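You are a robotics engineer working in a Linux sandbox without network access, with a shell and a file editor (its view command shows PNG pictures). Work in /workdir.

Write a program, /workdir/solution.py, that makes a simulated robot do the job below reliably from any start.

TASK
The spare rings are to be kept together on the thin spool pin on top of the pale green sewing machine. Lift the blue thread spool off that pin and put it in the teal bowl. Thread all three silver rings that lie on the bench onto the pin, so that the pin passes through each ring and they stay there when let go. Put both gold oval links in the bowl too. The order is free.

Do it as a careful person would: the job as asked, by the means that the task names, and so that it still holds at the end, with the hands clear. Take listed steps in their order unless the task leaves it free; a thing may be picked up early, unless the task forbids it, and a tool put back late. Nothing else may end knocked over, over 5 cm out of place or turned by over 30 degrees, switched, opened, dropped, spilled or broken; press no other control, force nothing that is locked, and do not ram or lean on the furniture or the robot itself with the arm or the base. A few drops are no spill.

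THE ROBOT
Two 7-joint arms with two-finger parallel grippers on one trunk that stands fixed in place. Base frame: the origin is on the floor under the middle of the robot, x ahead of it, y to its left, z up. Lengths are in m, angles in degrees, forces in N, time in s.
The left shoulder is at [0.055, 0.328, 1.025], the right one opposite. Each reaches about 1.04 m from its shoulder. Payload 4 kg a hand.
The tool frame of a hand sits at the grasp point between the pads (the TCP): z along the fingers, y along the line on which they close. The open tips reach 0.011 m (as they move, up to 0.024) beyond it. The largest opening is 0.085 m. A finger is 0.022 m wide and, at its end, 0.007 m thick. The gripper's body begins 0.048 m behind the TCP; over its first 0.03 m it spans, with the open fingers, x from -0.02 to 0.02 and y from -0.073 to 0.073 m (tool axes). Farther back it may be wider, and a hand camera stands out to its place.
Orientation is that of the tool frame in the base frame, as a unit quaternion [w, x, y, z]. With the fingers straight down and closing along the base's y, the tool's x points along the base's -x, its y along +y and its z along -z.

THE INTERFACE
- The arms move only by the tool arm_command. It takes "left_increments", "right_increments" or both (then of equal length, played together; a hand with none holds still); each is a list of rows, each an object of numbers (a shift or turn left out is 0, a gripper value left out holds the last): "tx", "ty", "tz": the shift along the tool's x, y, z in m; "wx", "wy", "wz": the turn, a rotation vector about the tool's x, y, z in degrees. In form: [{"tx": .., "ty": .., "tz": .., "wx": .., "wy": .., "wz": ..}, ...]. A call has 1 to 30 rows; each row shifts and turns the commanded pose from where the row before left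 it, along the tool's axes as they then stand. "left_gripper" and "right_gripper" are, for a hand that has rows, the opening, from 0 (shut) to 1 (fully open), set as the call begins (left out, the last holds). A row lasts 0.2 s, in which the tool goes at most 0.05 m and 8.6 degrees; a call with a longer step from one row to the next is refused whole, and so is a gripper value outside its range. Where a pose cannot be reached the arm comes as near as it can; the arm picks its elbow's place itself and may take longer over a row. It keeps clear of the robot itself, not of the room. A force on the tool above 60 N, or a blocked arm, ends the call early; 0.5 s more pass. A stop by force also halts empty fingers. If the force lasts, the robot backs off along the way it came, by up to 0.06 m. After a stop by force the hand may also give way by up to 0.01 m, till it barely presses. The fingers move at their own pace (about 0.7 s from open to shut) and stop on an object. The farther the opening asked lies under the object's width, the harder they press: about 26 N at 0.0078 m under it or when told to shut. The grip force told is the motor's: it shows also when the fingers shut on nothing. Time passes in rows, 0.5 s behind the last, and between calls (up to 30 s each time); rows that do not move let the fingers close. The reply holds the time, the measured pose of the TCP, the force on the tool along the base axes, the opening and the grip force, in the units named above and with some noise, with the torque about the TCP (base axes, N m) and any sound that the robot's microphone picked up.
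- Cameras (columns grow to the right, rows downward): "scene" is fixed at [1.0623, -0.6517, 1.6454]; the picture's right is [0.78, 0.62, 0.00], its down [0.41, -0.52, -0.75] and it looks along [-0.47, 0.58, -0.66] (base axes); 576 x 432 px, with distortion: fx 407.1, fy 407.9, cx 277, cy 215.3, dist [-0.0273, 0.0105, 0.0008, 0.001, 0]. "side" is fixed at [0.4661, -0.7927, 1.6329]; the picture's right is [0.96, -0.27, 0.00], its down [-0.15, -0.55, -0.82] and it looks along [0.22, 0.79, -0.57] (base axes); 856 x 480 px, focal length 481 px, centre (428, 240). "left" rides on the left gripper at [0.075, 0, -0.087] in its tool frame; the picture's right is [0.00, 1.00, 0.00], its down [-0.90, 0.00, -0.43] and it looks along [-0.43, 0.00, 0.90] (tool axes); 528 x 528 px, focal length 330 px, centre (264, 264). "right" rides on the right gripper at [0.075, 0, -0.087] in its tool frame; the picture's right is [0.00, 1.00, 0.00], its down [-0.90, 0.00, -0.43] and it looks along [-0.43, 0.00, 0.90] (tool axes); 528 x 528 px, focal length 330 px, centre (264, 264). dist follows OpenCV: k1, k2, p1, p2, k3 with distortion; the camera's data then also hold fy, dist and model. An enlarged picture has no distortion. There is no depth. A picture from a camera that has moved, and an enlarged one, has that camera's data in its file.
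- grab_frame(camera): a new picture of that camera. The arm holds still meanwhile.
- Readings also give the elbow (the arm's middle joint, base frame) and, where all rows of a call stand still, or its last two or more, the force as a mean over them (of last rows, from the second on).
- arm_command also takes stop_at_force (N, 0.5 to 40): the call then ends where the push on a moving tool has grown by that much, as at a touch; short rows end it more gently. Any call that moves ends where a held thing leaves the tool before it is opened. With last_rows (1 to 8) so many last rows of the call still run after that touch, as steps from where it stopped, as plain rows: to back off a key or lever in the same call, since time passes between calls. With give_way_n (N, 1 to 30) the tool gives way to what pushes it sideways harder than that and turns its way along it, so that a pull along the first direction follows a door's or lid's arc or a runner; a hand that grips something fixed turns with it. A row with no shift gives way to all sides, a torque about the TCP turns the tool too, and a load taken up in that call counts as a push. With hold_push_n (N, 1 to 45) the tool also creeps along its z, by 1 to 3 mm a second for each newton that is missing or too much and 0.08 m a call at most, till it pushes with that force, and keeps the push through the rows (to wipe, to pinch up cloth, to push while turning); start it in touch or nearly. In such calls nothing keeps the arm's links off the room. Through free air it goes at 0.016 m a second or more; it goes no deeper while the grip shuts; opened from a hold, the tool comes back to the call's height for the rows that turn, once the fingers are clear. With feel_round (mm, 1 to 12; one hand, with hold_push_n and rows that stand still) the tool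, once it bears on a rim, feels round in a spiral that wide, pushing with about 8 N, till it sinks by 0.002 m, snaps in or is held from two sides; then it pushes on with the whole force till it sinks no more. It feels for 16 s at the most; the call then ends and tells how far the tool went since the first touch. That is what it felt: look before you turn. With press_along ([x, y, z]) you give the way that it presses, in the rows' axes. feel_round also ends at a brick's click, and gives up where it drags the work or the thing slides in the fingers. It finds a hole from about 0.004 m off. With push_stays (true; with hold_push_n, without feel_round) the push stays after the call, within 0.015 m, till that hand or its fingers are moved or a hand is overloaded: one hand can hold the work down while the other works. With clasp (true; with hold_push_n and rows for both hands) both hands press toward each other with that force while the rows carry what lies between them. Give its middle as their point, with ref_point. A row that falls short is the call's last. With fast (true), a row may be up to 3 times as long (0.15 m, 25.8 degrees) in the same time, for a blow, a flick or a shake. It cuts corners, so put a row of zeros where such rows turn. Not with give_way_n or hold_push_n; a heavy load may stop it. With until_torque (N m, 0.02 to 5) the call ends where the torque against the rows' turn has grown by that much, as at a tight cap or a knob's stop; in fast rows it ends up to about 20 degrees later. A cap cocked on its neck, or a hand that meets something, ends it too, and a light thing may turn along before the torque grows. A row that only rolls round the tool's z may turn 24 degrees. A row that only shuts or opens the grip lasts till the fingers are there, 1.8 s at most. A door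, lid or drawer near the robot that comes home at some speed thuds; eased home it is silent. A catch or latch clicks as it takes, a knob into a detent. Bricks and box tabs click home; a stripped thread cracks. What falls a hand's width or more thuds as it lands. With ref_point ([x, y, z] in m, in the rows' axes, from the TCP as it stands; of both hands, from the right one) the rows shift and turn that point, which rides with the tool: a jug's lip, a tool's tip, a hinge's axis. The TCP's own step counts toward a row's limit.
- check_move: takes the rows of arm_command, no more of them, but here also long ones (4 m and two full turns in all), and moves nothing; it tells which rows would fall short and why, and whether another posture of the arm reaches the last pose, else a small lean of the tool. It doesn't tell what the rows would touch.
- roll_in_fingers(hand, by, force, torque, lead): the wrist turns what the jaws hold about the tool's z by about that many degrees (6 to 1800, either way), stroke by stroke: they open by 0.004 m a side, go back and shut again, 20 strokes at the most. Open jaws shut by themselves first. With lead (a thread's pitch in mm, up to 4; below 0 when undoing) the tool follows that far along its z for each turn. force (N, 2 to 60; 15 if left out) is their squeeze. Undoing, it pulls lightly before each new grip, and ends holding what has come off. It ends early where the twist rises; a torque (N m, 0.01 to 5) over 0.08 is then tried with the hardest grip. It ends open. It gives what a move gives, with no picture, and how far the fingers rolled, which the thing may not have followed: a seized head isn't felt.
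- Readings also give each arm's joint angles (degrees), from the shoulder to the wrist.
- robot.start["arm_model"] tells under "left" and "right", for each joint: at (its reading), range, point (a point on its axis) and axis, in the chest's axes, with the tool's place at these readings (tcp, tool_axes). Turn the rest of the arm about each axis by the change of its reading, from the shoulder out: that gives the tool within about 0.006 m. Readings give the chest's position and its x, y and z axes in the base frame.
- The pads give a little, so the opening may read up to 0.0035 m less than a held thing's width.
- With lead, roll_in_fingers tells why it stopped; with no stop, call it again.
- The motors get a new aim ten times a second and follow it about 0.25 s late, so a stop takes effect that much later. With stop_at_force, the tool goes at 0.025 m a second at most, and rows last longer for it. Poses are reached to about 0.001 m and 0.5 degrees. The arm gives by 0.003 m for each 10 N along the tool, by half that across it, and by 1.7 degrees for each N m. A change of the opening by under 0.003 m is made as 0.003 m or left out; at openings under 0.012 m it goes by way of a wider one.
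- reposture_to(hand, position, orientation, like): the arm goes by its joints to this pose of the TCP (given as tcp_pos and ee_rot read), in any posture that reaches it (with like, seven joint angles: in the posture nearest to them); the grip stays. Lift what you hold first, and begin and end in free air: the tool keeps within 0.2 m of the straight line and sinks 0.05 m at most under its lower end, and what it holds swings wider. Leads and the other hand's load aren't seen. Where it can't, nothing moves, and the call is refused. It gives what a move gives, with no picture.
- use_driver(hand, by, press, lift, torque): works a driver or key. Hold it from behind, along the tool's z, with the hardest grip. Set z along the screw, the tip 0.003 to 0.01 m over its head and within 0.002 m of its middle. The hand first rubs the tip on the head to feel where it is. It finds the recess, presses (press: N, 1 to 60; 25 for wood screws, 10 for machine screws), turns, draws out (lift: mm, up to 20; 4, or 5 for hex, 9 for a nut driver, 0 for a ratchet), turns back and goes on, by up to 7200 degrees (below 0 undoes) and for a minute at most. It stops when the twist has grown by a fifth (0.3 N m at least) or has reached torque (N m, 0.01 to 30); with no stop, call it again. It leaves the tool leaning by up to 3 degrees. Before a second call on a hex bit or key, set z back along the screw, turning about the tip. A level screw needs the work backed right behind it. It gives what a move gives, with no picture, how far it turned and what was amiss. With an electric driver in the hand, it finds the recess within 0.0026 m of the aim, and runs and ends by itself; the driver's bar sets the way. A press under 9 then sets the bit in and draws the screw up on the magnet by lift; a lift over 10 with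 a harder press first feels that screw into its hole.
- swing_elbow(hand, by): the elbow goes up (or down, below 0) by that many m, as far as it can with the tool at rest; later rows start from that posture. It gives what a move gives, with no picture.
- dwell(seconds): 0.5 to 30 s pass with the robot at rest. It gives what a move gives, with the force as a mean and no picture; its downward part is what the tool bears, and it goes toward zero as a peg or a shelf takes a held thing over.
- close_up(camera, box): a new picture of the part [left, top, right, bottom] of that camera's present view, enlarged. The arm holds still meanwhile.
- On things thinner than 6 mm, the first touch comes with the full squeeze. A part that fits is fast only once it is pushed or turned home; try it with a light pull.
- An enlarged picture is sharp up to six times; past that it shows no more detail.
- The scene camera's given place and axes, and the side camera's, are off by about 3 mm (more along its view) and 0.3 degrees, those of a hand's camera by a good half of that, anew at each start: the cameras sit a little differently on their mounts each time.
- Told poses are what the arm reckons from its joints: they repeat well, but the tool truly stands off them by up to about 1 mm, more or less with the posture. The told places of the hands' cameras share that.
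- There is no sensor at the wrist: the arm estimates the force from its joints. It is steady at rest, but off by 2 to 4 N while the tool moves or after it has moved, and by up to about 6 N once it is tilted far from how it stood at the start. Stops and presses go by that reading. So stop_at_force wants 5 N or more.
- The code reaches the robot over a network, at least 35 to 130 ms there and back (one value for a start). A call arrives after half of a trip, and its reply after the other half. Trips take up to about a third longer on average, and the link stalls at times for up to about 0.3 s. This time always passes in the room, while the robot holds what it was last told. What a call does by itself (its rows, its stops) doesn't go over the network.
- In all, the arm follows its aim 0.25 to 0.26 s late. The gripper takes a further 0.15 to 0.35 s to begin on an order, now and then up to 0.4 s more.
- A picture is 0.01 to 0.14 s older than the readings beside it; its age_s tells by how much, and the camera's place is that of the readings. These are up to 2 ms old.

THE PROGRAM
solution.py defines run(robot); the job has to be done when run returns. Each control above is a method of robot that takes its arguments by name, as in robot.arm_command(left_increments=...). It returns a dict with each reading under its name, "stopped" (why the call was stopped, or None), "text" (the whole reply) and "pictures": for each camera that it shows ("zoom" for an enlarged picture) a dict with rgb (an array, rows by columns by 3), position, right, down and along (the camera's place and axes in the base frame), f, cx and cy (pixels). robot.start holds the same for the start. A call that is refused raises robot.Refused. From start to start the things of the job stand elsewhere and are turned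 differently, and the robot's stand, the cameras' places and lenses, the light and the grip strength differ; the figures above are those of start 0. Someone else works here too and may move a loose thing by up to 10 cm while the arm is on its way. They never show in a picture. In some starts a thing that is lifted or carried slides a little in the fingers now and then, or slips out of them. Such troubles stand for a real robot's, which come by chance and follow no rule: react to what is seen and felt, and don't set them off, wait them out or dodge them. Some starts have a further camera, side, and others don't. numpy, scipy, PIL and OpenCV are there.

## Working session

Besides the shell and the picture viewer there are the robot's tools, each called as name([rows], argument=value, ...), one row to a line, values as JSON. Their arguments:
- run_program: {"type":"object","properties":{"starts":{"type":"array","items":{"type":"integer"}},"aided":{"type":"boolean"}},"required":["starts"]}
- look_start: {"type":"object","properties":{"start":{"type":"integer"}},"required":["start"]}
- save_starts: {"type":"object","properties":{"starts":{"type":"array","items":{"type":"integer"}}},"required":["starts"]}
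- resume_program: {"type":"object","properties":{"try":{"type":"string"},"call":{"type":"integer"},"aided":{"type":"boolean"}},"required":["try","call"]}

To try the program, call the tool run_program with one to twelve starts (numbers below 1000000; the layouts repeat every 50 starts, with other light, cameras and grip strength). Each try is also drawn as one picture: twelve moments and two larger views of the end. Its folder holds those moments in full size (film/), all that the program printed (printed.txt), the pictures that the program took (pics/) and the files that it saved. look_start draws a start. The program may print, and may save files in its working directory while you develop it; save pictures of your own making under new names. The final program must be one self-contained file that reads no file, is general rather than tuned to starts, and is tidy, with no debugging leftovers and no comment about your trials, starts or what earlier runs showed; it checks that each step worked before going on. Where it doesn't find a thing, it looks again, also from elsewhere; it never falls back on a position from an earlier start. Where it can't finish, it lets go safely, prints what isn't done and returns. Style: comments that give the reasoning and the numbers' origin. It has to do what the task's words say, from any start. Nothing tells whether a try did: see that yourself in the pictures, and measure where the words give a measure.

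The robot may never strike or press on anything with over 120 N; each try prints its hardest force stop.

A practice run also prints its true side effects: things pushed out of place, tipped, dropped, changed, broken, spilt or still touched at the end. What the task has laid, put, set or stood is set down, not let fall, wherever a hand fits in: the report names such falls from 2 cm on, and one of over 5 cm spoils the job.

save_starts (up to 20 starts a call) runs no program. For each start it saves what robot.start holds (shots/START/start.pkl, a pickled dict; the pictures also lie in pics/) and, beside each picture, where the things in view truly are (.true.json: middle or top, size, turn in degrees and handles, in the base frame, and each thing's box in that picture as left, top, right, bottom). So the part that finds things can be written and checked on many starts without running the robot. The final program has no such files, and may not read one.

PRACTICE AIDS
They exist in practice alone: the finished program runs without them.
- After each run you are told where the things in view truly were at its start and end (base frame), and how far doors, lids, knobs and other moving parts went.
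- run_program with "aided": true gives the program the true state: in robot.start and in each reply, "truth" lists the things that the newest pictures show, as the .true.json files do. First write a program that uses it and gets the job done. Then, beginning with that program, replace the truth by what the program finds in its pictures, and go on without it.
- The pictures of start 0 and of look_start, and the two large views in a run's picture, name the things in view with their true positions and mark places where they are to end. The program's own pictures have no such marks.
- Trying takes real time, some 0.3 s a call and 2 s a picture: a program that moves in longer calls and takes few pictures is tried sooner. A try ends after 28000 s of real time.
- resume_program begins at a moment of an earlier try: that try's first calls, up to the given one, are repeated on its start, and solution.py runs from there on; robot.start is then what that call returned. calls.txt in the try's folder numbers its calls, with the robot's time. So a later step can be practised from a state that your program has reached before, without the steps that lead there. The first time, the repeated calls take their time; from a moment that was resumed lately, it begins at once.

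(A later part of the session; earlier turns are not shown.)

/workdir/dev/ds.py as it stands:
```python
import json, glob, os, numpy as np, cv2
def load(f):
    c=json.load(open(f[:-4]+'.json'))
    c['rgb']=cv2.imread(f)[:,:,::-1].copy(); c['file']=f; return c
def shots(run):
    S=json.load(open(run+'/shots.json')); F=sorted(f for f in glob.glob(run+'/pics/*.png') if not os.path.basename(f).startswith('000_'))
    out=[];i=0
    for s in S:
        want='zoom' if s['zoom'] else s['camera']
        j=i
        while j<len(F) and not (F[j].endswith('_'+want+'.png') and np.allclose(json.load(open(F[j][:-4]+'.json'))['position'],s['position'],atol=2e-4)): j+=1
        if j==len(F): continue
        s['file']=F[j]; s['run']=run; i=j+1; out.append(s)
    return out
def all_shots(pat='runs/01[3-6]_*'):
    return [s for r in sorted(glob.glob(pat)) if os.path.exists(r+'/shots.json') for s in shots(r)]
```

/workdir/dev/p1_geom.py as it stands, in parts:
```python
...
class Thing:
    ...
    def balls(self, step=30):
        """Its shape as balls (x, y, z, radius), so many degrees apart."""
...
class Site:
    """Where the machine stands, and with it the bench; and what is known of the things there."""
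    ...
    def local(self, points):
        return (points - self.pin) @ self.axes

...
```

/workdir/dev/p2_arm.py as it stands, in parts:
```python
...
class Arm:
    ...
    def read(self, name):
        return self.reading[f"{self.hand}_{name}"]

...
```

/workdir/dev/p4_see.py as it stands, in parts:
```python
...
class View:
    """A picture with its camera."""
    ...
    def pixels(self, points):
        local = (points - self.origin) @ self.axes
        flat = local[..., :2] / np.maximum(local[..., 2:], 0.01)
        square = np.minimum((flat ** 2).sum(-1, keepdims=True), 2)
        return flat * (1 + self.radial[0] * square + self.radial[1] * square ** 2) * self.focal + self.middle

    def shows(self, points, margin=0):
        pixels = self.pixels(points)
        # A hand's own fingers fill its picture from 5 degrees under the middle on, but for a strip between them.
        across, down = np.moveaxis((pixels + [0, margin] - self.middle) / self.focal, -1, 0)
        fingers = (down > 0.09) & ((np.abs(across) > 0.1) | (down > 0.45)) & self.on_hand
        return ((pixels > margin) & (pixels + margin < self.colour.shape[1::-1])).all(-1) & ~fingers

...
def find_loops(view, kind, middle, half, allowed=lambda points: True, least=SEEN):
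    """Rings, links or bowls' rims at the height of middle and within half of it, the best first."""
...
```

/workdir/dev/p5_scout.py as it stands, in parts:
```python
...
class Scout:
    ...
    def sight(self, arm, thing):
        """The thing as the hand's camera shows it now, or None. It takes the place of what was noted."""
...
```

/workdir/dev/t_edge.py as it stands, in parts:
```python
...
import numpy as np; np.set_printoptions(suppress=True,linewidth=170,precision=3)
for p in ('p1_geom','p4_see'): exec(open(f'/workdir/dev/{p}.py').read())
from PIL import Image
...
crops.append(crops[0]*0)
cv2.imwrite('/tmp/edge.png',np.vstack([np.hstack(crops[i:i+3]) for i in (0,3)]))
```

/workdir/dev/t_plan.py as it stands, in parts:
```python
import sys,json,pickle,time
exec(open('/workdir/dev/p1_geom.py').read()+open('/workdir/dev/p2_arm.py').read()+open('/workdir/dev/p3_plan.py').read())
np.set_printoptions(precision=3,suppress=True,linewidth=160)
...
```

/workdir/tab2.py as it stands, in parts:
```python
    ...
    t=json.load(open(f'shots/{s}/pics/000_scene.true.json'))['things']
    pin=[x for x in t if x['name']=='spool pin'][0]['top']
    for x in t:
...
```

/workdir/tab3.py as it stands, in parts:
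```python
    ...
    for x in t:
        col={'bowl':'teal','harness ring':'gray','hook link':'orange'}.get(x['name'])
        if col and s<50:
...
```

```bash
cd /workdir; cat > dev/t_edge3.py <<'E'
import sys,glob,json
import numpy as np; np.set_printoptions(suppress=True,linewidth=170,precision=3)
sys.path.insert(0,'/workdir/dev')
from ds import *
for p in ('p1_geom','p4_see'): exec(open(f'/workdir/dev/{p}.py').read())
A=all_shots('runs/058_*'); pins={s['run']:t for s in A for t in s['truth'] if t['name']=='spool pin'}
crops=[]
for s in A:
    site=Site(pins[s['run']]['top'],pins[s['run']]['yaw']+90)
    T=[t for t in s['truth'] if t['name']=='harness ring' and t['centre'][2]>1.06 and site.local(np.array(t['centre']))[0]>0.028]
    if not T: continue
    c=np.array(T[0]['centre']); v=View(load(s['file']),True); sight=v.origin-c
    if not v.shows(c,30) or sight[2]<0.5*np.linalg.norm(sight): continue
    F=find_loops(v,'ring',np.append(c[:2],1.073),0.02,least=0.25)
    print(len(crops),s['run'][9:],s['tag'],site.local(c),T[0]['tilt'],'d %.2f elev %.0f'%(np.linalg.norm(sight),np.degrees(np.arcsin(sight[2]/np.linalg.norm(sight)))),[(round(float(f.score),2),((f.centre-c)[:2]*1000).round().tolist()) for f in F[:3]])
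    p=v.pixels(c).astype(int); im=cv2.imread(s['file']); k=12*np.linalg.norm(sight)
    cr=cv2.warpAffine(im,np.float32([[k,0,-k*p[0]+140],[0,k,-k*p[1]+140]]),(280,280),flags=cv2.INTER_CUBIC)
    if F:
        for q in v.pixels(F[0].balls(20)[:,:3]): cv2.circle(cr,tuple(np.int32((q-p)*k+140)),2,(0,0,255),-1)
    cv2.putText(cr,str(len(crops)),(4,18),0,0.6,(255,0,0),2); crops.append(cr)
crops=crops[:20]
while len(crops)%5: crops.append(crops[0]*0)
cv2.imwrite('/tmp/edge.png',np.vstack([np.hstack(crops[i:i+5]) for i in range(0,len(crops),5)]))
E
python3 dev/t_edge3.py
```

```text
0 start13 g [ 0.037 -0.023  1.071] 7 d 0.26 elev 61 [(0.42, [-8.0, 0.0])]
1 start13 g [ 0.037 -0.023  1.071] 7 d 0.30 elev 49 [(0.4, [-10.0, 4.0]), (0.26, [-13.0, 17.0])]
2 start13 g [ 0.037 -0.023  1.071] 7 d 0.31 elev 47 [(0.39, [-9.0, 8.0]), (0.32, [-20.0, 14.0])]
3 start13 g [ 0.037 -0.023  1.071] 7 d 0.33 elev 44 [(0.33, [-1.0, 0.0]), (0.28, [-18.0, 20.0]), (0.25, [-22.0, -2.0])]
4 start13 g [ 0.037 -0.023  1.071] 7 d 0.38 elev 36 [(0.4, [-7.0, 4.0]), (0.34, [-22.0, 14.0])]
5 start13 g [ 0.037 -0.023  1.071] 7 d 0.23 elev 60 [(0.44, [-8.0, -0.0]), (0.39, [-21.0, 23.0])]
6 start14 g [ 0.032 -0.024  1.072] 6 d 0.25 elev 64 [(0.52, [-4.0, -0.0]), (0.41, [-26.0, 22.0])]
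7 start14 g [ 0.032 -0.024  1.072] 6 d 0.29 elev 49 [(0.49, [-8.0, 0.0])]
8 start14 g [ 0.032 -0.024  1.072] 6 d 0.30 elev 47 [(0.4, [-8.0, 2.0])]
9 start14 g [ 0.032 -0.024  1.072] 6 d 0.34 elev 41 [(0.47, [-8.0, 2.0])]
10 start14 g [ 0.032 -0.024  1.072] 6 d 0.38 elev 36 [(0.38, [2.0, -3.0])]
11 start14 g [ 0.032 -0.024  1.072] 6 d 0.37 elev 37 [(0.37, [-26.0, 15.0]), (0.35, [-5.0, -2.0]), (0.25, [7.0, 12.0])]
12 start14 g [ 0.032 -0.024  1.072] 6 d 0.23 elev 58 [(0.5, [-6.0, 1.0])]
13 start14 g [ 0.032 -0.024  1.072] 6 d 0.15 elev 65 [(0.57, [-7.0, 2.0])]
14 start14 g [ 0.033 -0.028  1.072] 5 d 0.37 elev 37 [(0.45, [-25.0, 18.0]), (0.43, [-4.0, -3.0])]
15 start14 g [ 0.033 -0.028  1.072] 5 d 0.23 elev 59 [(0.55, [-6.0, 2.0]), (0.29, [-17.0, -25.0])]
16 start9 g [ 0.035 -0.022  1.072] 7 d 0.26 elev 69 [(0.43, [3.0, -0.0]), (0.34, [-24.0, 21.0])]
17 start9 g [ 0.035 -0.022  1.072] 7 d 0.30 elev 49 [(0.43, [-7.0, 2.0]), (0.35, [-23.0, 16.0])]
18 start9 g [ 0.035 -0.022  1.072] 7 d 0.27 elev 54 [(0.44, [-5.0, -2.0]), (0.28, [-17.0, 16.0])]
19 start9 g [ 0.035 -0.022  1.072] 7 d 0.25 elev 57 [(0.43, [-4.0, -1.0]), (0.32, [-23.0, 22.0])]
20 start9 g [ 0.035 -0.022  1.072] 7 d 0.25 elev 56 [(0.42, [5.0, 2.0]), (0.37, [-16.0, -6.0])]
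21 start9 g [ 0.035 -0.022  1.072] 7 d 0.17 elev 57 [(0.49, [-4.0, -0.0]), (0.42, [-16.0, -6.0]), (0.4, [-24.0, 22.0])]
22 start9 g [ 0.035 -0.022  1.072] 7 d 0.23 elev 62 [(0.45, [-0.0, 0.0]), (0.37, [-19.0, 7.0])]
23 start9 g [ 0.035 -0.022  1.072] 7 d 0.23 elev 64 [(0.46, [-8.0, 2.0]), (0.36, [-21.0, 8.0])]
24 start9 g [ 0.035 -0.022  1.072] 7 d 0.15 elev 68 [(0.55, [-7.0, 3.0])]
25 start9 g [ 0.038 -0.026  1.071] 8 d 0.37 elev 37 [(0.46, [-10.0, 2.0]), (0.41, [-19.0, 19.0]), (0.31, [-1.0, 16.0])]
26 start9 g [ 0.038 -0.026  1.071] 8 d 0.23 elev 59 [(0.47, [-0.0, -1.0]), (0.3, [21.0, -10.0])]
27 start9 g [ 0.038 -0.026  1.071] 8 d 0.15 elev 64 [(0.6, [-10.0, 2.0])]
```

View /tmp/edge.png

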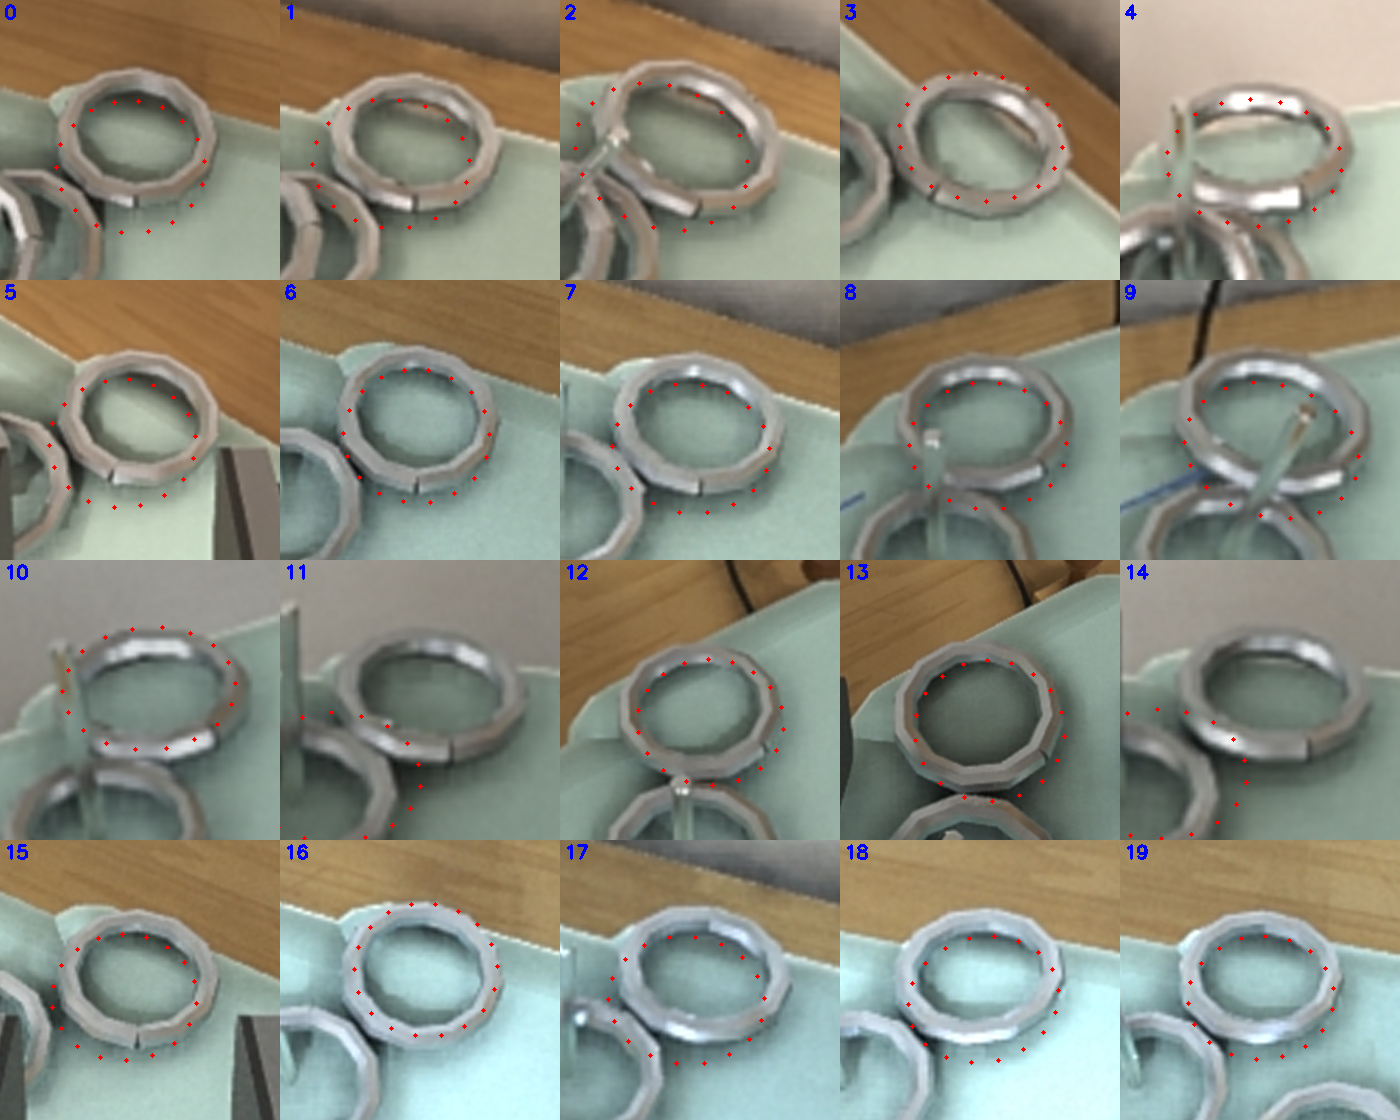

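```bash
cd /workdir && cmp solution.py dev/final_v5.py && echo same && wc solution.py && ls dev | head -80 && python3 -c "import ast;ast.parse(open('solution.py').read())"
```

```text
same
 1598 11047 85618 solution.py
corner.py
ds.py
ed.py
final_v1.py
final_v2.py
final_v3.py
final_v4.py
final_v5.py
grasps.py
kin.py
lib0.py
loads.py
mk.sh
mkd.sh
mont.py
old
ov.py
p1_geom.py
p2_arm.py
p3_plan.py
p4_see.py
p4_truth.py
p5_scout.py
p6_job.py
sum.py
t_bowl.py
t_bowl2.py
t_carry.py
t_cast.py
t_col.py
t_cover.py
t_edge.py
t_edge2.py
t_edge3.py
t_entry.py
t_fine.py
t_loop.py
t_mach.py
t_mach2.py
t_mach3.py
t_mount.py
t_need.py
t_plan.py
t_rolled.py
t_route.py
t_slide.py
t_spool2.py
t_spool3.py
t_stack.py
t_tips.py
t_tips2.py
t_tips3.py
t_tips4.py
t_top.py
t_top2.py
wrist.py
x_bowl.py
x_drop.py
x_grasp.py
x_inj.py
x_inj2.py
x_inj3.py
x_inj4.py
x_log.py
x_noside.py
x_seek.py
x_slip.py
```

```bash
cd /workdir && sed -n 1,420p solution.py
```

```text
"""Put the spool and the two links in the bowl, and thread the three rings on the spool pin."""
import copy
import functools
import itertools
from dataclasses import dataclass

import cv2
import numpy as np
from scipy import ndimage, optimize, spatial
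from scipy.sparse import csgraph
from scipy.spatial.transform import Rotation

# ---------------------------------------------------------------------------
# The workplace. Sizes are measured ones, in m. The "site" frame has its origin
# under the spool pin, u towards the wall, v along the machine towards its
# needle; z stays the height above the floor. Where the site lies is seen anew.
# ---------------------------------------------------------------------------
BENCH_Z, BED_Z, TOP_Z, PIN_TOP_Z = 0.800, 0.850, 1.070, 1.110
FLOORS = (BENCH_Z, BED_Z, TOP_Z)   # where a thing can come to lie
BENCH_U, BENCH_V = (-0.375, 0.325), (-0.75, 0.41)
MACHINE = np.array([  # boxes as u, v and z ranges
    [-0.090, 0.090, -0.100, 0.300, BENCH_Z, BED_Z],   # bed
    [-0.060, 0.060, -0.092, 0.010, BED_Z, TOP_Z],     # pillar
    [-0.045, 0.045, 0.000, 0.292, 0.980, TOP_Z],      # arm
    [-0.048, 0.048, 0.222, 0.292, 0.925, TOP_Z]])     # head
OUTLINE = np.array([[-0.090, 0.090, -0.124, 0.300, 0, 2]])   # the room over it and its hand wheel
FITTINGS = np.array([
    [-0.045, 0.045, -0.124, -0.092, 0.975, 1.065],    # hand wheel
    [-0.074, -0.060, -0.045, -0.005, 0.880, 0.920],   # start button, with room to spare
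    [-0.025, 0.030, 0.230, 0.315, BED_Z, 0.940],      # needle, foot and lifter
    [-0.003, 0.003, -0.003, 0.003, TOP_Z, PIN_TOP_Z],  # spool pin
    [0.130, 0.600, -0.450, -0.150, BENCH_Z, 0.890],   # stamp and ink pad
    [0.170, 0.600, -1.000, -0.300, 1.120, 1.700],     # drawers on the wall
    [0.320, 0.600, -2.000, 2.000, 0.000, 2.500],      # wall
    [-0.200, 0.600, 0.600, 2.000, 0.000, 2.500]])     # cabinet

# In this order: links lie flat only in an empty bowl, and the rings need the bare pin.
WANTED = {"link": 2, "spool": 1, "ring": 3}
RING_R, RING_WIRE = 0.018, 0.003                      # centre line and wire radius: 42 mm over all
LINK_A, LINK_B, LINK_WIRE = 0.0225, 0.0105, 0.002     # half axes of the centre line: 49 x 25 mm
SPOOL_R, SPOOL_H = 0.016, 0.045
BOWL_R, BOWL_H, BOWL_FLOOR = 0.059, 0.061, 0.004
# The middle of the bowl's wall as (radius, height); the wall is 7 mm thick.
BOWL_WALL = np.array([[0, .0005], [.0295, .0005], [.043, .021], [.052, .037], [.0585, .0575]])
BOWL_HALF_WALL = 0.0035

UP = np.array([0.0, 0.0, 1.0])
FULL_GAP = 0.085
SQUEEZE = 0.010   # asked under a thing's width: the full force, yet emptied jaws do not shut on the pin
LET_GO = 0.010    # to release, the jaws open by this much from where the thing has stopped them


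def heading(degrees):
    """Level unit vectors at these angles from the base's x axis."""
    a = np.radians(degrees)
    return np.stack([np.cos(a), np.sin(a), np.zeros_like(a)], -1)


def bearing(vector):
    return np.degrees(np.arctan2(vector[..., 1], vector[..., 0]))


def wrap(degrees, period=360.0):
    return (degrees + period / 2) % period - period / 2


def apart(points, other):
    """Distance as seen from above."""
    return np.linalg.norm((points - other)[..., :2], axis=-1)


def grid(*ranges):
    """Every combination of the given values, as one flat array for each range."""
    return [g.ravel().astype(float) for g in np.meshgrid(*ranges, indexing="ij")]


# A pose of a hand is five numbers: the TCP, the azimuth towards which the fingers
# lean, and their tilt from straight down. The jaws then always close along a level
# line, as things that lie flat need, and the camera rides on the upper side.
def tool_axes(azimuth, tilt):
    ahead, t = heading(np.asarray(azimuth, float)), np.radians(tilt)[..., None]
    x, z = ahead * np.cos(t) + UP * np.sin(t), ahead * np.sin(t) - UP * np.cos(t)
    return np.stack([x, np.cross(z, x), z], -1)


def pose_for(point, azimuth, tilt, in_tool=(0, 0, 0)):
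    """The poses that bring the tool's point in_tool to point."""
    azimuth, tilt, _ = np.broadcast_arrays(np.asarray(azimuth, float), np.asarray(tilt, float), point[..., 0])
    offset = (tool_axes(azimuth, tilt) @ np.asarray(in_tool, float)[..., None])[..., 0]
    return np.concatenate([point - offset, azimuth[..., None], tilt[..., None]], -1)


def to_base(poses, points):
    """Points given in the tool frame, for each of the poses."""
    axes = tool_axes(poses[..., 3], poses[..., 4])
    return poses[..., None, :3] + points @ np.swapaxes(axes, -1, -2)


def to_tool(pose, points):
    return (points - pose[:3]) @ tool_axes(pose[3], pose[4])


def shifted(poses, shift):
    moved = np.array(poses, float)
    moved[..., :3] += shift
    return moved


def backed(poses, distance):
    """The poses drawn back along the fingers."""
    return shifted(poses, -distance * tool_axes(poses[..., 3], poses[..., 4])[..., 2])


def between(start, end, step, turn):
    """Poses from start (left out) to end, at most step (m) and turn (degrees) apart."""
    change = end - start
    count = max(1, int(np.ceil(max(np.linalg.norm(change[:3]) / step, np.hypot(*change[3:]) / turn))))
    return start + change * np.linspace(0, 1, count + 1)[1:, None]


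def tip_reach(gap):
    """How far the finger tips stand beyond the TCP. The fingers swing on 57.5 mm
    links, so this grows from 11 mm (open) to 24 mm (shut)."""
    return np.sqrt(0.0575 ** 2 - (gap / 2 - 0.0057) ** 2) - 0.033


def hand_balls(gap):
    """The hand at this opening as balls (x, y, z, radius) in the tool frame."""
    half, tip = gap / 2, tip_reach(gap)
    swing = np.radians(40) - np.arcsin((half - 0.0057) / 0.0575)
    knuckle = (0.0306 + 0.0315 * np.cos(swing) + 0.0038 * np.sin(swing),
               -0.0835 + 0.0315 * np.sin(swing) - 0.0038 * np.cos(swing))
    bars = [  # (y, z) of both ends, half the bar's width along x, radius, count
        ((half + 0.004, tip - 0.004), (half + 0.004, tip - 0.034), 0.0075, 0.004, 5),   # pad
        ((half + 0.008, tip - 0.014), (half + 0.012, tip - 0.040), 0.001, 0.007, 3),    # its back
        ((half + 0.0255, tip - 0.051), knuckle, 0.007, 0.007, 6),                       # outer link
        ((half + 0.0075, tip - 0.0445), (0.0132, -0.0775), 0.013, 0.007, 4)]            # inner link
    balls = [(sx * x, sy * y, z, radius) for a, b, x, radius, count in bars
             for y, z in np.linspace(a, b, count) for sx in (-1, 1) for sy in (-1, 1)]
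    balls += [(0, y, -0.080, 0.020) for y in (-0.042, -0.02, 0, 0.02, 0.042)]           # palm
    balls += [(0, 0, z, 0.042) for z in np.arange(-0.115, -0.28, -0.03)] + [(0, 0, -0.31, 0.06)]
    balls += [(0.082, 0, -0.102, 0.022), (0.056, 0, -0.115, 0.012)]                     # camera
    balls += [(0.055, y, -0.155, 0.025) for y in (-0.028, 0, 0.028)]                    # wrist housing
    balls += [(-0.045, y, z, 0.018) for y in (-0.006, 0.006) for z in (-0.096, -0.112)]  # plug box
    return np.array(balls)


def box_distance(points, boxes):
    """Distance to the nearest of the boxes; below 0 inside one."""
    middle, half = (boxes[:, 1::2] + boxes[:, ::2]) / 2, (boxes[:, 1::2] - boxes[:, ::2]) / 2
    out = np.abs(points[..., None, :] - middle) - half
    return (np.linalg.norm(np.maximum(out, 0), axis=-1) + np.minimum(out.max(-1), 0)).min(-1)


def bowl_distance(points, foot):
    """Distance to the wall of the bowl that stands at foot, from inside or outside."""
    local = points - foot
    flat = np.stack([np.hypot(local[..., 0], local[..., 1]), local[..., 2]], -1)[..., None, :]
    start, edge = BOWL_WALL[:-1], np.diff(BOWL_WALL, axis=0)
    along = np.clip(((flat - start) * edge).sum(-1) / (edge ** 2).sum(-1), 0, 1)
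    return np.linalg.norm(flat - start - along[..., None] * edge, axis=-1).min(-1) - BOWL_HALF_WALL


@dataclass(eq=False)
class Thing:
    """A ring, link or spool, or one of the rosettes that are to be left alone.
    Its axis is a link's length, or a spool's or ring's bore."""
    kind: str
    centre: np.ndarray
    axis: np.ndarray
    score: float = 1.0   # how well a picture agreed with it

    @property
    def upright(self):
        return abs(self.axis[2]) > 0.7

    @property
    def half_height(self):
        spool = SPOOL_H / 2 if self.upright else SPOOL_R
        return {"ring": RING_WIRE, "link": LINK_WIRE, "spool": spool, "rosette": 0.006}[self.kind]

    @property
    def floor(self):
        return self.centre[2] - self.half_height

    @property
    def width(self):
        """As the jaws take it. The ring has twelve flats, and they find two of them."""
        return {"ring": 0.041, "link": 2 * (LINK_B + LINK_WIRE), "spool": 2 * SPOOL_R}[self.kind]

    def unlike(self, other):
        """About how far its ends lie from those of another."""
        return apart(self.centre, other.centre) + LINK_A * np.linalg.norm(np.cross(self.axis, other.axis))

    def balls(self, step=30):
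        """Its shape as balls (x, y, z, radius), so many degrees apart."""
        turn = np.radians(np.arange(0, 360, step))[:, None]
        side = np.cross(self.axis, heading(0.0) if self.upright else UP)
        side /= np.linalg.norm(side)
        circle = np.cos(turn) * side + np.sin(turn) * np.cross(self.axis, side)
        if self.kind == "ring":
            points, radius = RING_R * circle, RING_WIRE
        elif self.kind == "link":
            points, radius = LINK_A * np.cos(turn) * self.axis + LINK_B * np.sin(turn) * side, LINK_WIRE
        else:
            radius = 0.003
            points = np.vstack([(SPOOL_R - radius) * circle + end * (SPOOL_H / 2 - radius) * self.axis
                                for end in (-1, 0, 1)])
        return np.column_stack([self.centre + points, np.full(len(points), radius)])


class Site:
    """Where the machine stands, and with it the bench; and what is known of the things there."""

    def __init__(self, pin, yaw):
        self.pin, self.yaw = np.array([pin[0], pin[1], 0.0]), yaw
        self.bowl = None                         # the middle of its foot
        self.things = []                         # what still lies about
        self.done = dict.fromkeys(WANTED, 0)     # what is in its place
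        self.in_bowl = []                        # what was seen in there
        self.tries = []                          # place and azimuth of each attempt at a thing

    @property
    def axes(self):
        return np.column_stack([heading(self.yaw), heading(self.yaw + 90), UP])

    def local(self, points):
        return (points - self.pin) @ self.axes

    def base(self, points):
        return np.asarray(points, float) @ self.axes.T + self.pin

    def forget(self, thing):
        """Drop what is noted at this thing's place, and give it. Two things are 25 mm apart at least."""
        same = [old for old in self.things if old.kind == thing.kind and apart(old.centre, thing.centre) < 0.02]
        self.things = [old for old in self.things if old not in same]
        return same

    def note(self, thing):
        thing.score = max(old.score for old in (thing, *self.forget(thing)))
        self.things.append(thing)

    def tried(self, thing):
        """The azimuths from which the thing was tried where it now lies."""
        return [azimuth for place, azimuth in self.tries if np.linalg.norm(place - thing.centre) < 0.02]

    def on_pin(self, thing):
        return apart(thing.centre, self.pin) < 0.016 and thing.centre[2] > TOP_Z and thing.upright

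    def stack_top(self):
        """The point of the pin on which the next ring comes to rest."""
        return self.pin + (TOP_Z + 2 * RING_WIRE * self.done["ring"]) * UP

    def inside_bench(self, points):
        """How far the points lie inside the bench's outline, seen from above."""
        u, v = np.moveaxis(self.local(points)[..., :2], -1, 0)
        return np.minimum(np.minimum(u - BENCH_U[0], BENCH_U[1] - u), np.minimum(v - BENCH_V[0], BENCH_V[1] - v))

    def floor_under(self, points):
        """The height of the surface under each point; 0 beside the bench."""
        local = self.local(points)[..., None, :]
        within = ((local[..., :2] > MACHINE[:, 0:4:2]) & (local[..., :2] < MACHINE[:, 1:4:2])).all(-1)
        tops = MACHINE[:, 5] * (within & (local[..., 2] > MACHINE[:, 4]))
        return np.maximum(tops.max(-1), BENCH_Z * (self.inside_bench(points) > -0.01))

    def by_edge(self, points, reach):
        """Whether the surface under each point falls away within reach of it."""
        around = points[..., None, :] + reach * heading(np.arange(0.0, 360, 30))
        return (self.floor_under(around) < points[..., 2:] - 0.02).any(-1)

    def by_rosette(self, points, reach):
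        return np.any([apart(points, thing.centre) < reach for thing in self.things if thing.kind == "rosette"], axis=0)

    def hazard(self, points):
        """How bad it would be if a carried thing slipped out at each point. It is to stay on the
        open bench. It goes the farther the higher it falls from, and an edge sets it rolling."""
        fall = np.abs(points[..., 2] - self.floor_under(points))
        by_machine = box_distance(self.local(points), OUTLINE) < 0.035
        by_brink = np.clip(1 - self.inside_bench(points) / (0.05 + 0.4 * fall), 0, 2)
        over_bowl = apart(points, self.bowl) < BOWL_R + 0.03
        over_things = sum(apart(points, thing.centre) < 0.05 for thing in self.things)
        return (1 + 3 * by_machine + 4 * by_brink + 6 * over_bowl + over_things) * (0.5 + fall / 0.1)

    def spots(self):
        """Places, 3 cm apart, at which a small thing could lie."""
        u, v, floor = grid(np.arange(-0.36, 0.3, 0.03), np.arange(-0.72, 0.41, 0.03), FLOORS)
        points = self.base(np.column_stack([u, v, floor + RING_WIRE]))
        return points[self.floor_under(points) == floor]

    def hides(self, eye, points):
        """Whether the machine or the bowl is in the line of sight to each point."""
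        start, sight = self.local(eye), self.local(points) - self.local(eye) + 1e-9
        faces = (MACHINE.reshape(-1, 3, 2) - start[:, None]) / sight[..., None, :, None]
        enter, leave = faces.min(-1).max(-1), faces.max(-1).min(-1)
        hidden = ((enter < leave) & (enter < 1) & (leave > 0)).any(-1)
        if self.bowl is not None:
            to_rim = (BENCH_Z + BOWL_H - eye[2]) / sight[..., 2:]
            through_rim = apart(eye + to_rim * (points - eye), self.bowl) < BOWL_R
            hidden |= (points[..., 2] < BED_Z) & (through_rim | (apart(points, self.bowl) < 0.04))
        return hidden

    def clearance(self, poses, balls, floor=None, bowl=True, pin=True, avoid=()):
        """The least free room round these balls of the tool frame, for each pose.
        What lies under the height floor is left out: the fingers are to touch it."""
        points = to_base(poses, balls[:, :3])
        boxes = np.vstack([MACHINE, FITTINGS])
        boxes = boxes[(boxes[:, 5] > (floor or 0) + 1e-4) & (pin | (boxes[:, 5] != PIN_TOP_Z))]
        room = box_distance(self.local(points), boxes)
        if floor is None:
            room = np.minimum(room, points[..., 2] - BENCH_Z)
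        if bowl and self.bowl is not None:
            room = np.minimum(room, bowl_distance(points, self.bowl))
        for thing in avoid:   # as an upright cylinder round it
            radius = {"ring": 0.021, "link": 0.023, "spool": 0.026, "rosette": 0.045}[thing.kind]
            above = points[..., 2] - thing.centre[2] - thing.half_height
            room = np.minimum(room, np.maximum(apart(points, thing.centre) - radius, above))
        return (room - balls[:, 3]).min(-1)


# ---------------------------------------------------------------------------
# Moving an arm
# ---------------------------------------------------------------------------
class Setback(Exception):
    """A step did not work; the job looks again and goes on from what it sees."""


class Stuck(Setback):
    """An arm finds no way to a pose, or does not arrive there."""


class Lost(Setback):
    """A thing is not in the fingers, or not where it was last known to be."""

    def __init__(self, what, place, silent=False):
        super().__init__(what)
        self.place = place
        self.silent = silent   # it fell without a thud, so by less than a hand's width


class Arm:
    def __init__(self, robot, hand):
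        self.robot, self.hand, self.reading = robot, hand, robot.start
        model = robot.start["arm_model"][hand]
        joints = np.array(model["point"]) + robot.start["chest position"]
        self.upper, self.fore = np.linalg.norm(joints[3] - joints[1]), np.linalg.norm(joints[5] - joints[3])
        self.palm = np.linalg.norm(np.array(model["tcp"]) - model["point"][5])   # wrist to TCP
        self.shoulder = np.array([*joints[0, :2], joints[1, 2]])
        self.first_axis = np.sign(model["axis"][0][2])
        self.aim = np.zeros(5)  # the commanded pose
        self.sync()
        self.gap = self.asked = self.read("finger_gap")
        self.load = None        # the balls of the held thing, in the tool frame
        self.way_out = []       # the poses by which it leaves a tight place
        self.partner = None     # the other arm
        # It waits outwards, well above the machine, and so far out that the upper arm leans forwards.
        azimuth = 40 * np.sign(self.shoulder[1])
        self.parking = np.array([*(self.shoulder + 0.48 * heading(azimuth))[:2], 1.20, azimuth, 12])

    def read(self, name):
        return self.reading[f"{self.hand}_{name}"]

    def measured_axes(self):
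        w, x, y, z = self.read("ee_rot")
        return Rotation.from_quat([x, y, z, w]).as_matrix()

    def measured(self):
        """The pose that the arm reports."""
        axes = self.measured_axes()
        azimuth = self.aim[3] + wrap(bearing(axes[:, 1]) + 90 - self.aim[3])
        return np.array([*self.read("tcp_pos"), azimuth, np.degrees(np.arctan2(axes[2, 0], -axes[2, 2]))])

    def sync(self):
        """Rows are steps from the last command, and a stop leaves that command known
        only to 2 mm. At rest in free air the reading tells where it is."""
        self.aim, self.axes = self.measured(), self.measured_axes()

    def balls(self, gap=None):
        hand = hand_balls(self.gap if gap is None else gap)
        return hand if self.load is None else np.vstack([hand, self.load])

    def load_place(self):
        return to_base(self.measured(), self.load[:, :3]).mean(0)

    def facing(self, point):
        """The azimuth of a point as seen from the shoulder."""
        return bearing(np.asarray(point)[..., :3] - self.shoulder)

    def triangle(self, poses):
        """Shoulder to wrist, and the angles from upright of upper arm and forearm, elbow up."""
        wrist = backed(poses, self.palm)[..., :3] - self.shoulder
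        span = np.linalg.norm(wrist, axis=-1)
        line = np.arccos(wrist[..., 2] / span)

        def corner(near, far):
            return np.arccos(np.clip((near ** 2 + span ** 2 - far ** 2) / (2 * near * span), -1, 1))
        return wrist, line - corner(self.upper, self.fore), line + corner(self.fore, self.upper)

    def strain(self, poses):
        """0 for a pose that the arm takes with ease, 1 at the edge of what it can do."""
        wrist, upper, fore = self.triangle(poses)
        span, plane = np.linalg.norm(wrist, axis=-1), bearing(wrist)
        forearm = heading(plane) * np.sin(fore)[..., None] + UP * np.cos(fore)[..., None]
        fingers = tool_axes(poses[..., 3], poses[..., 4])[..., 2]
        bend = np.degrees(np.arccos(np.clip((forearm * fingers).sum(-1), -1, 1)))
        return np.maximum.reduce([
            np.clip(1 - np.degrees(upper) / 12, 0, 0.7),          # upright, two joints share one axis and wind up
            1 - (self.upper + self.fore - 0.006 - span) / 0.06,   # elbow 14 degrees short of straight
            1 - (span - 0.275) / 0.08,                            # elbow 7 degrees short of its stop
            1 - (np.hypot(wrist[..., 0], wrist[..., 1]) - 0.12) / 0.08,   # wrist over the shoulder
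            1 - (75 + np.sign(self.shoulder[1]) * plane) / 20,    # forearm across the chest
            1 - (110 - bend) / 15,                                # the wrist bends 117 degrees
            1 - (140 - np.abs(poses[..., 3] - plane)) / 60])      # the hand rolls 175 degrees

    def wound(self):
        """Whether the joints have drifted so far from the working posture that one may meet its stop."""
        angles = np.array(self.read("joint angles"))
        return angles[1] < 0 or np.abs(angles[2::2]).max() > 50

    def take_posture(self):
        """Go by the joints to the parking pose in the working posture: elbow up, camera
```

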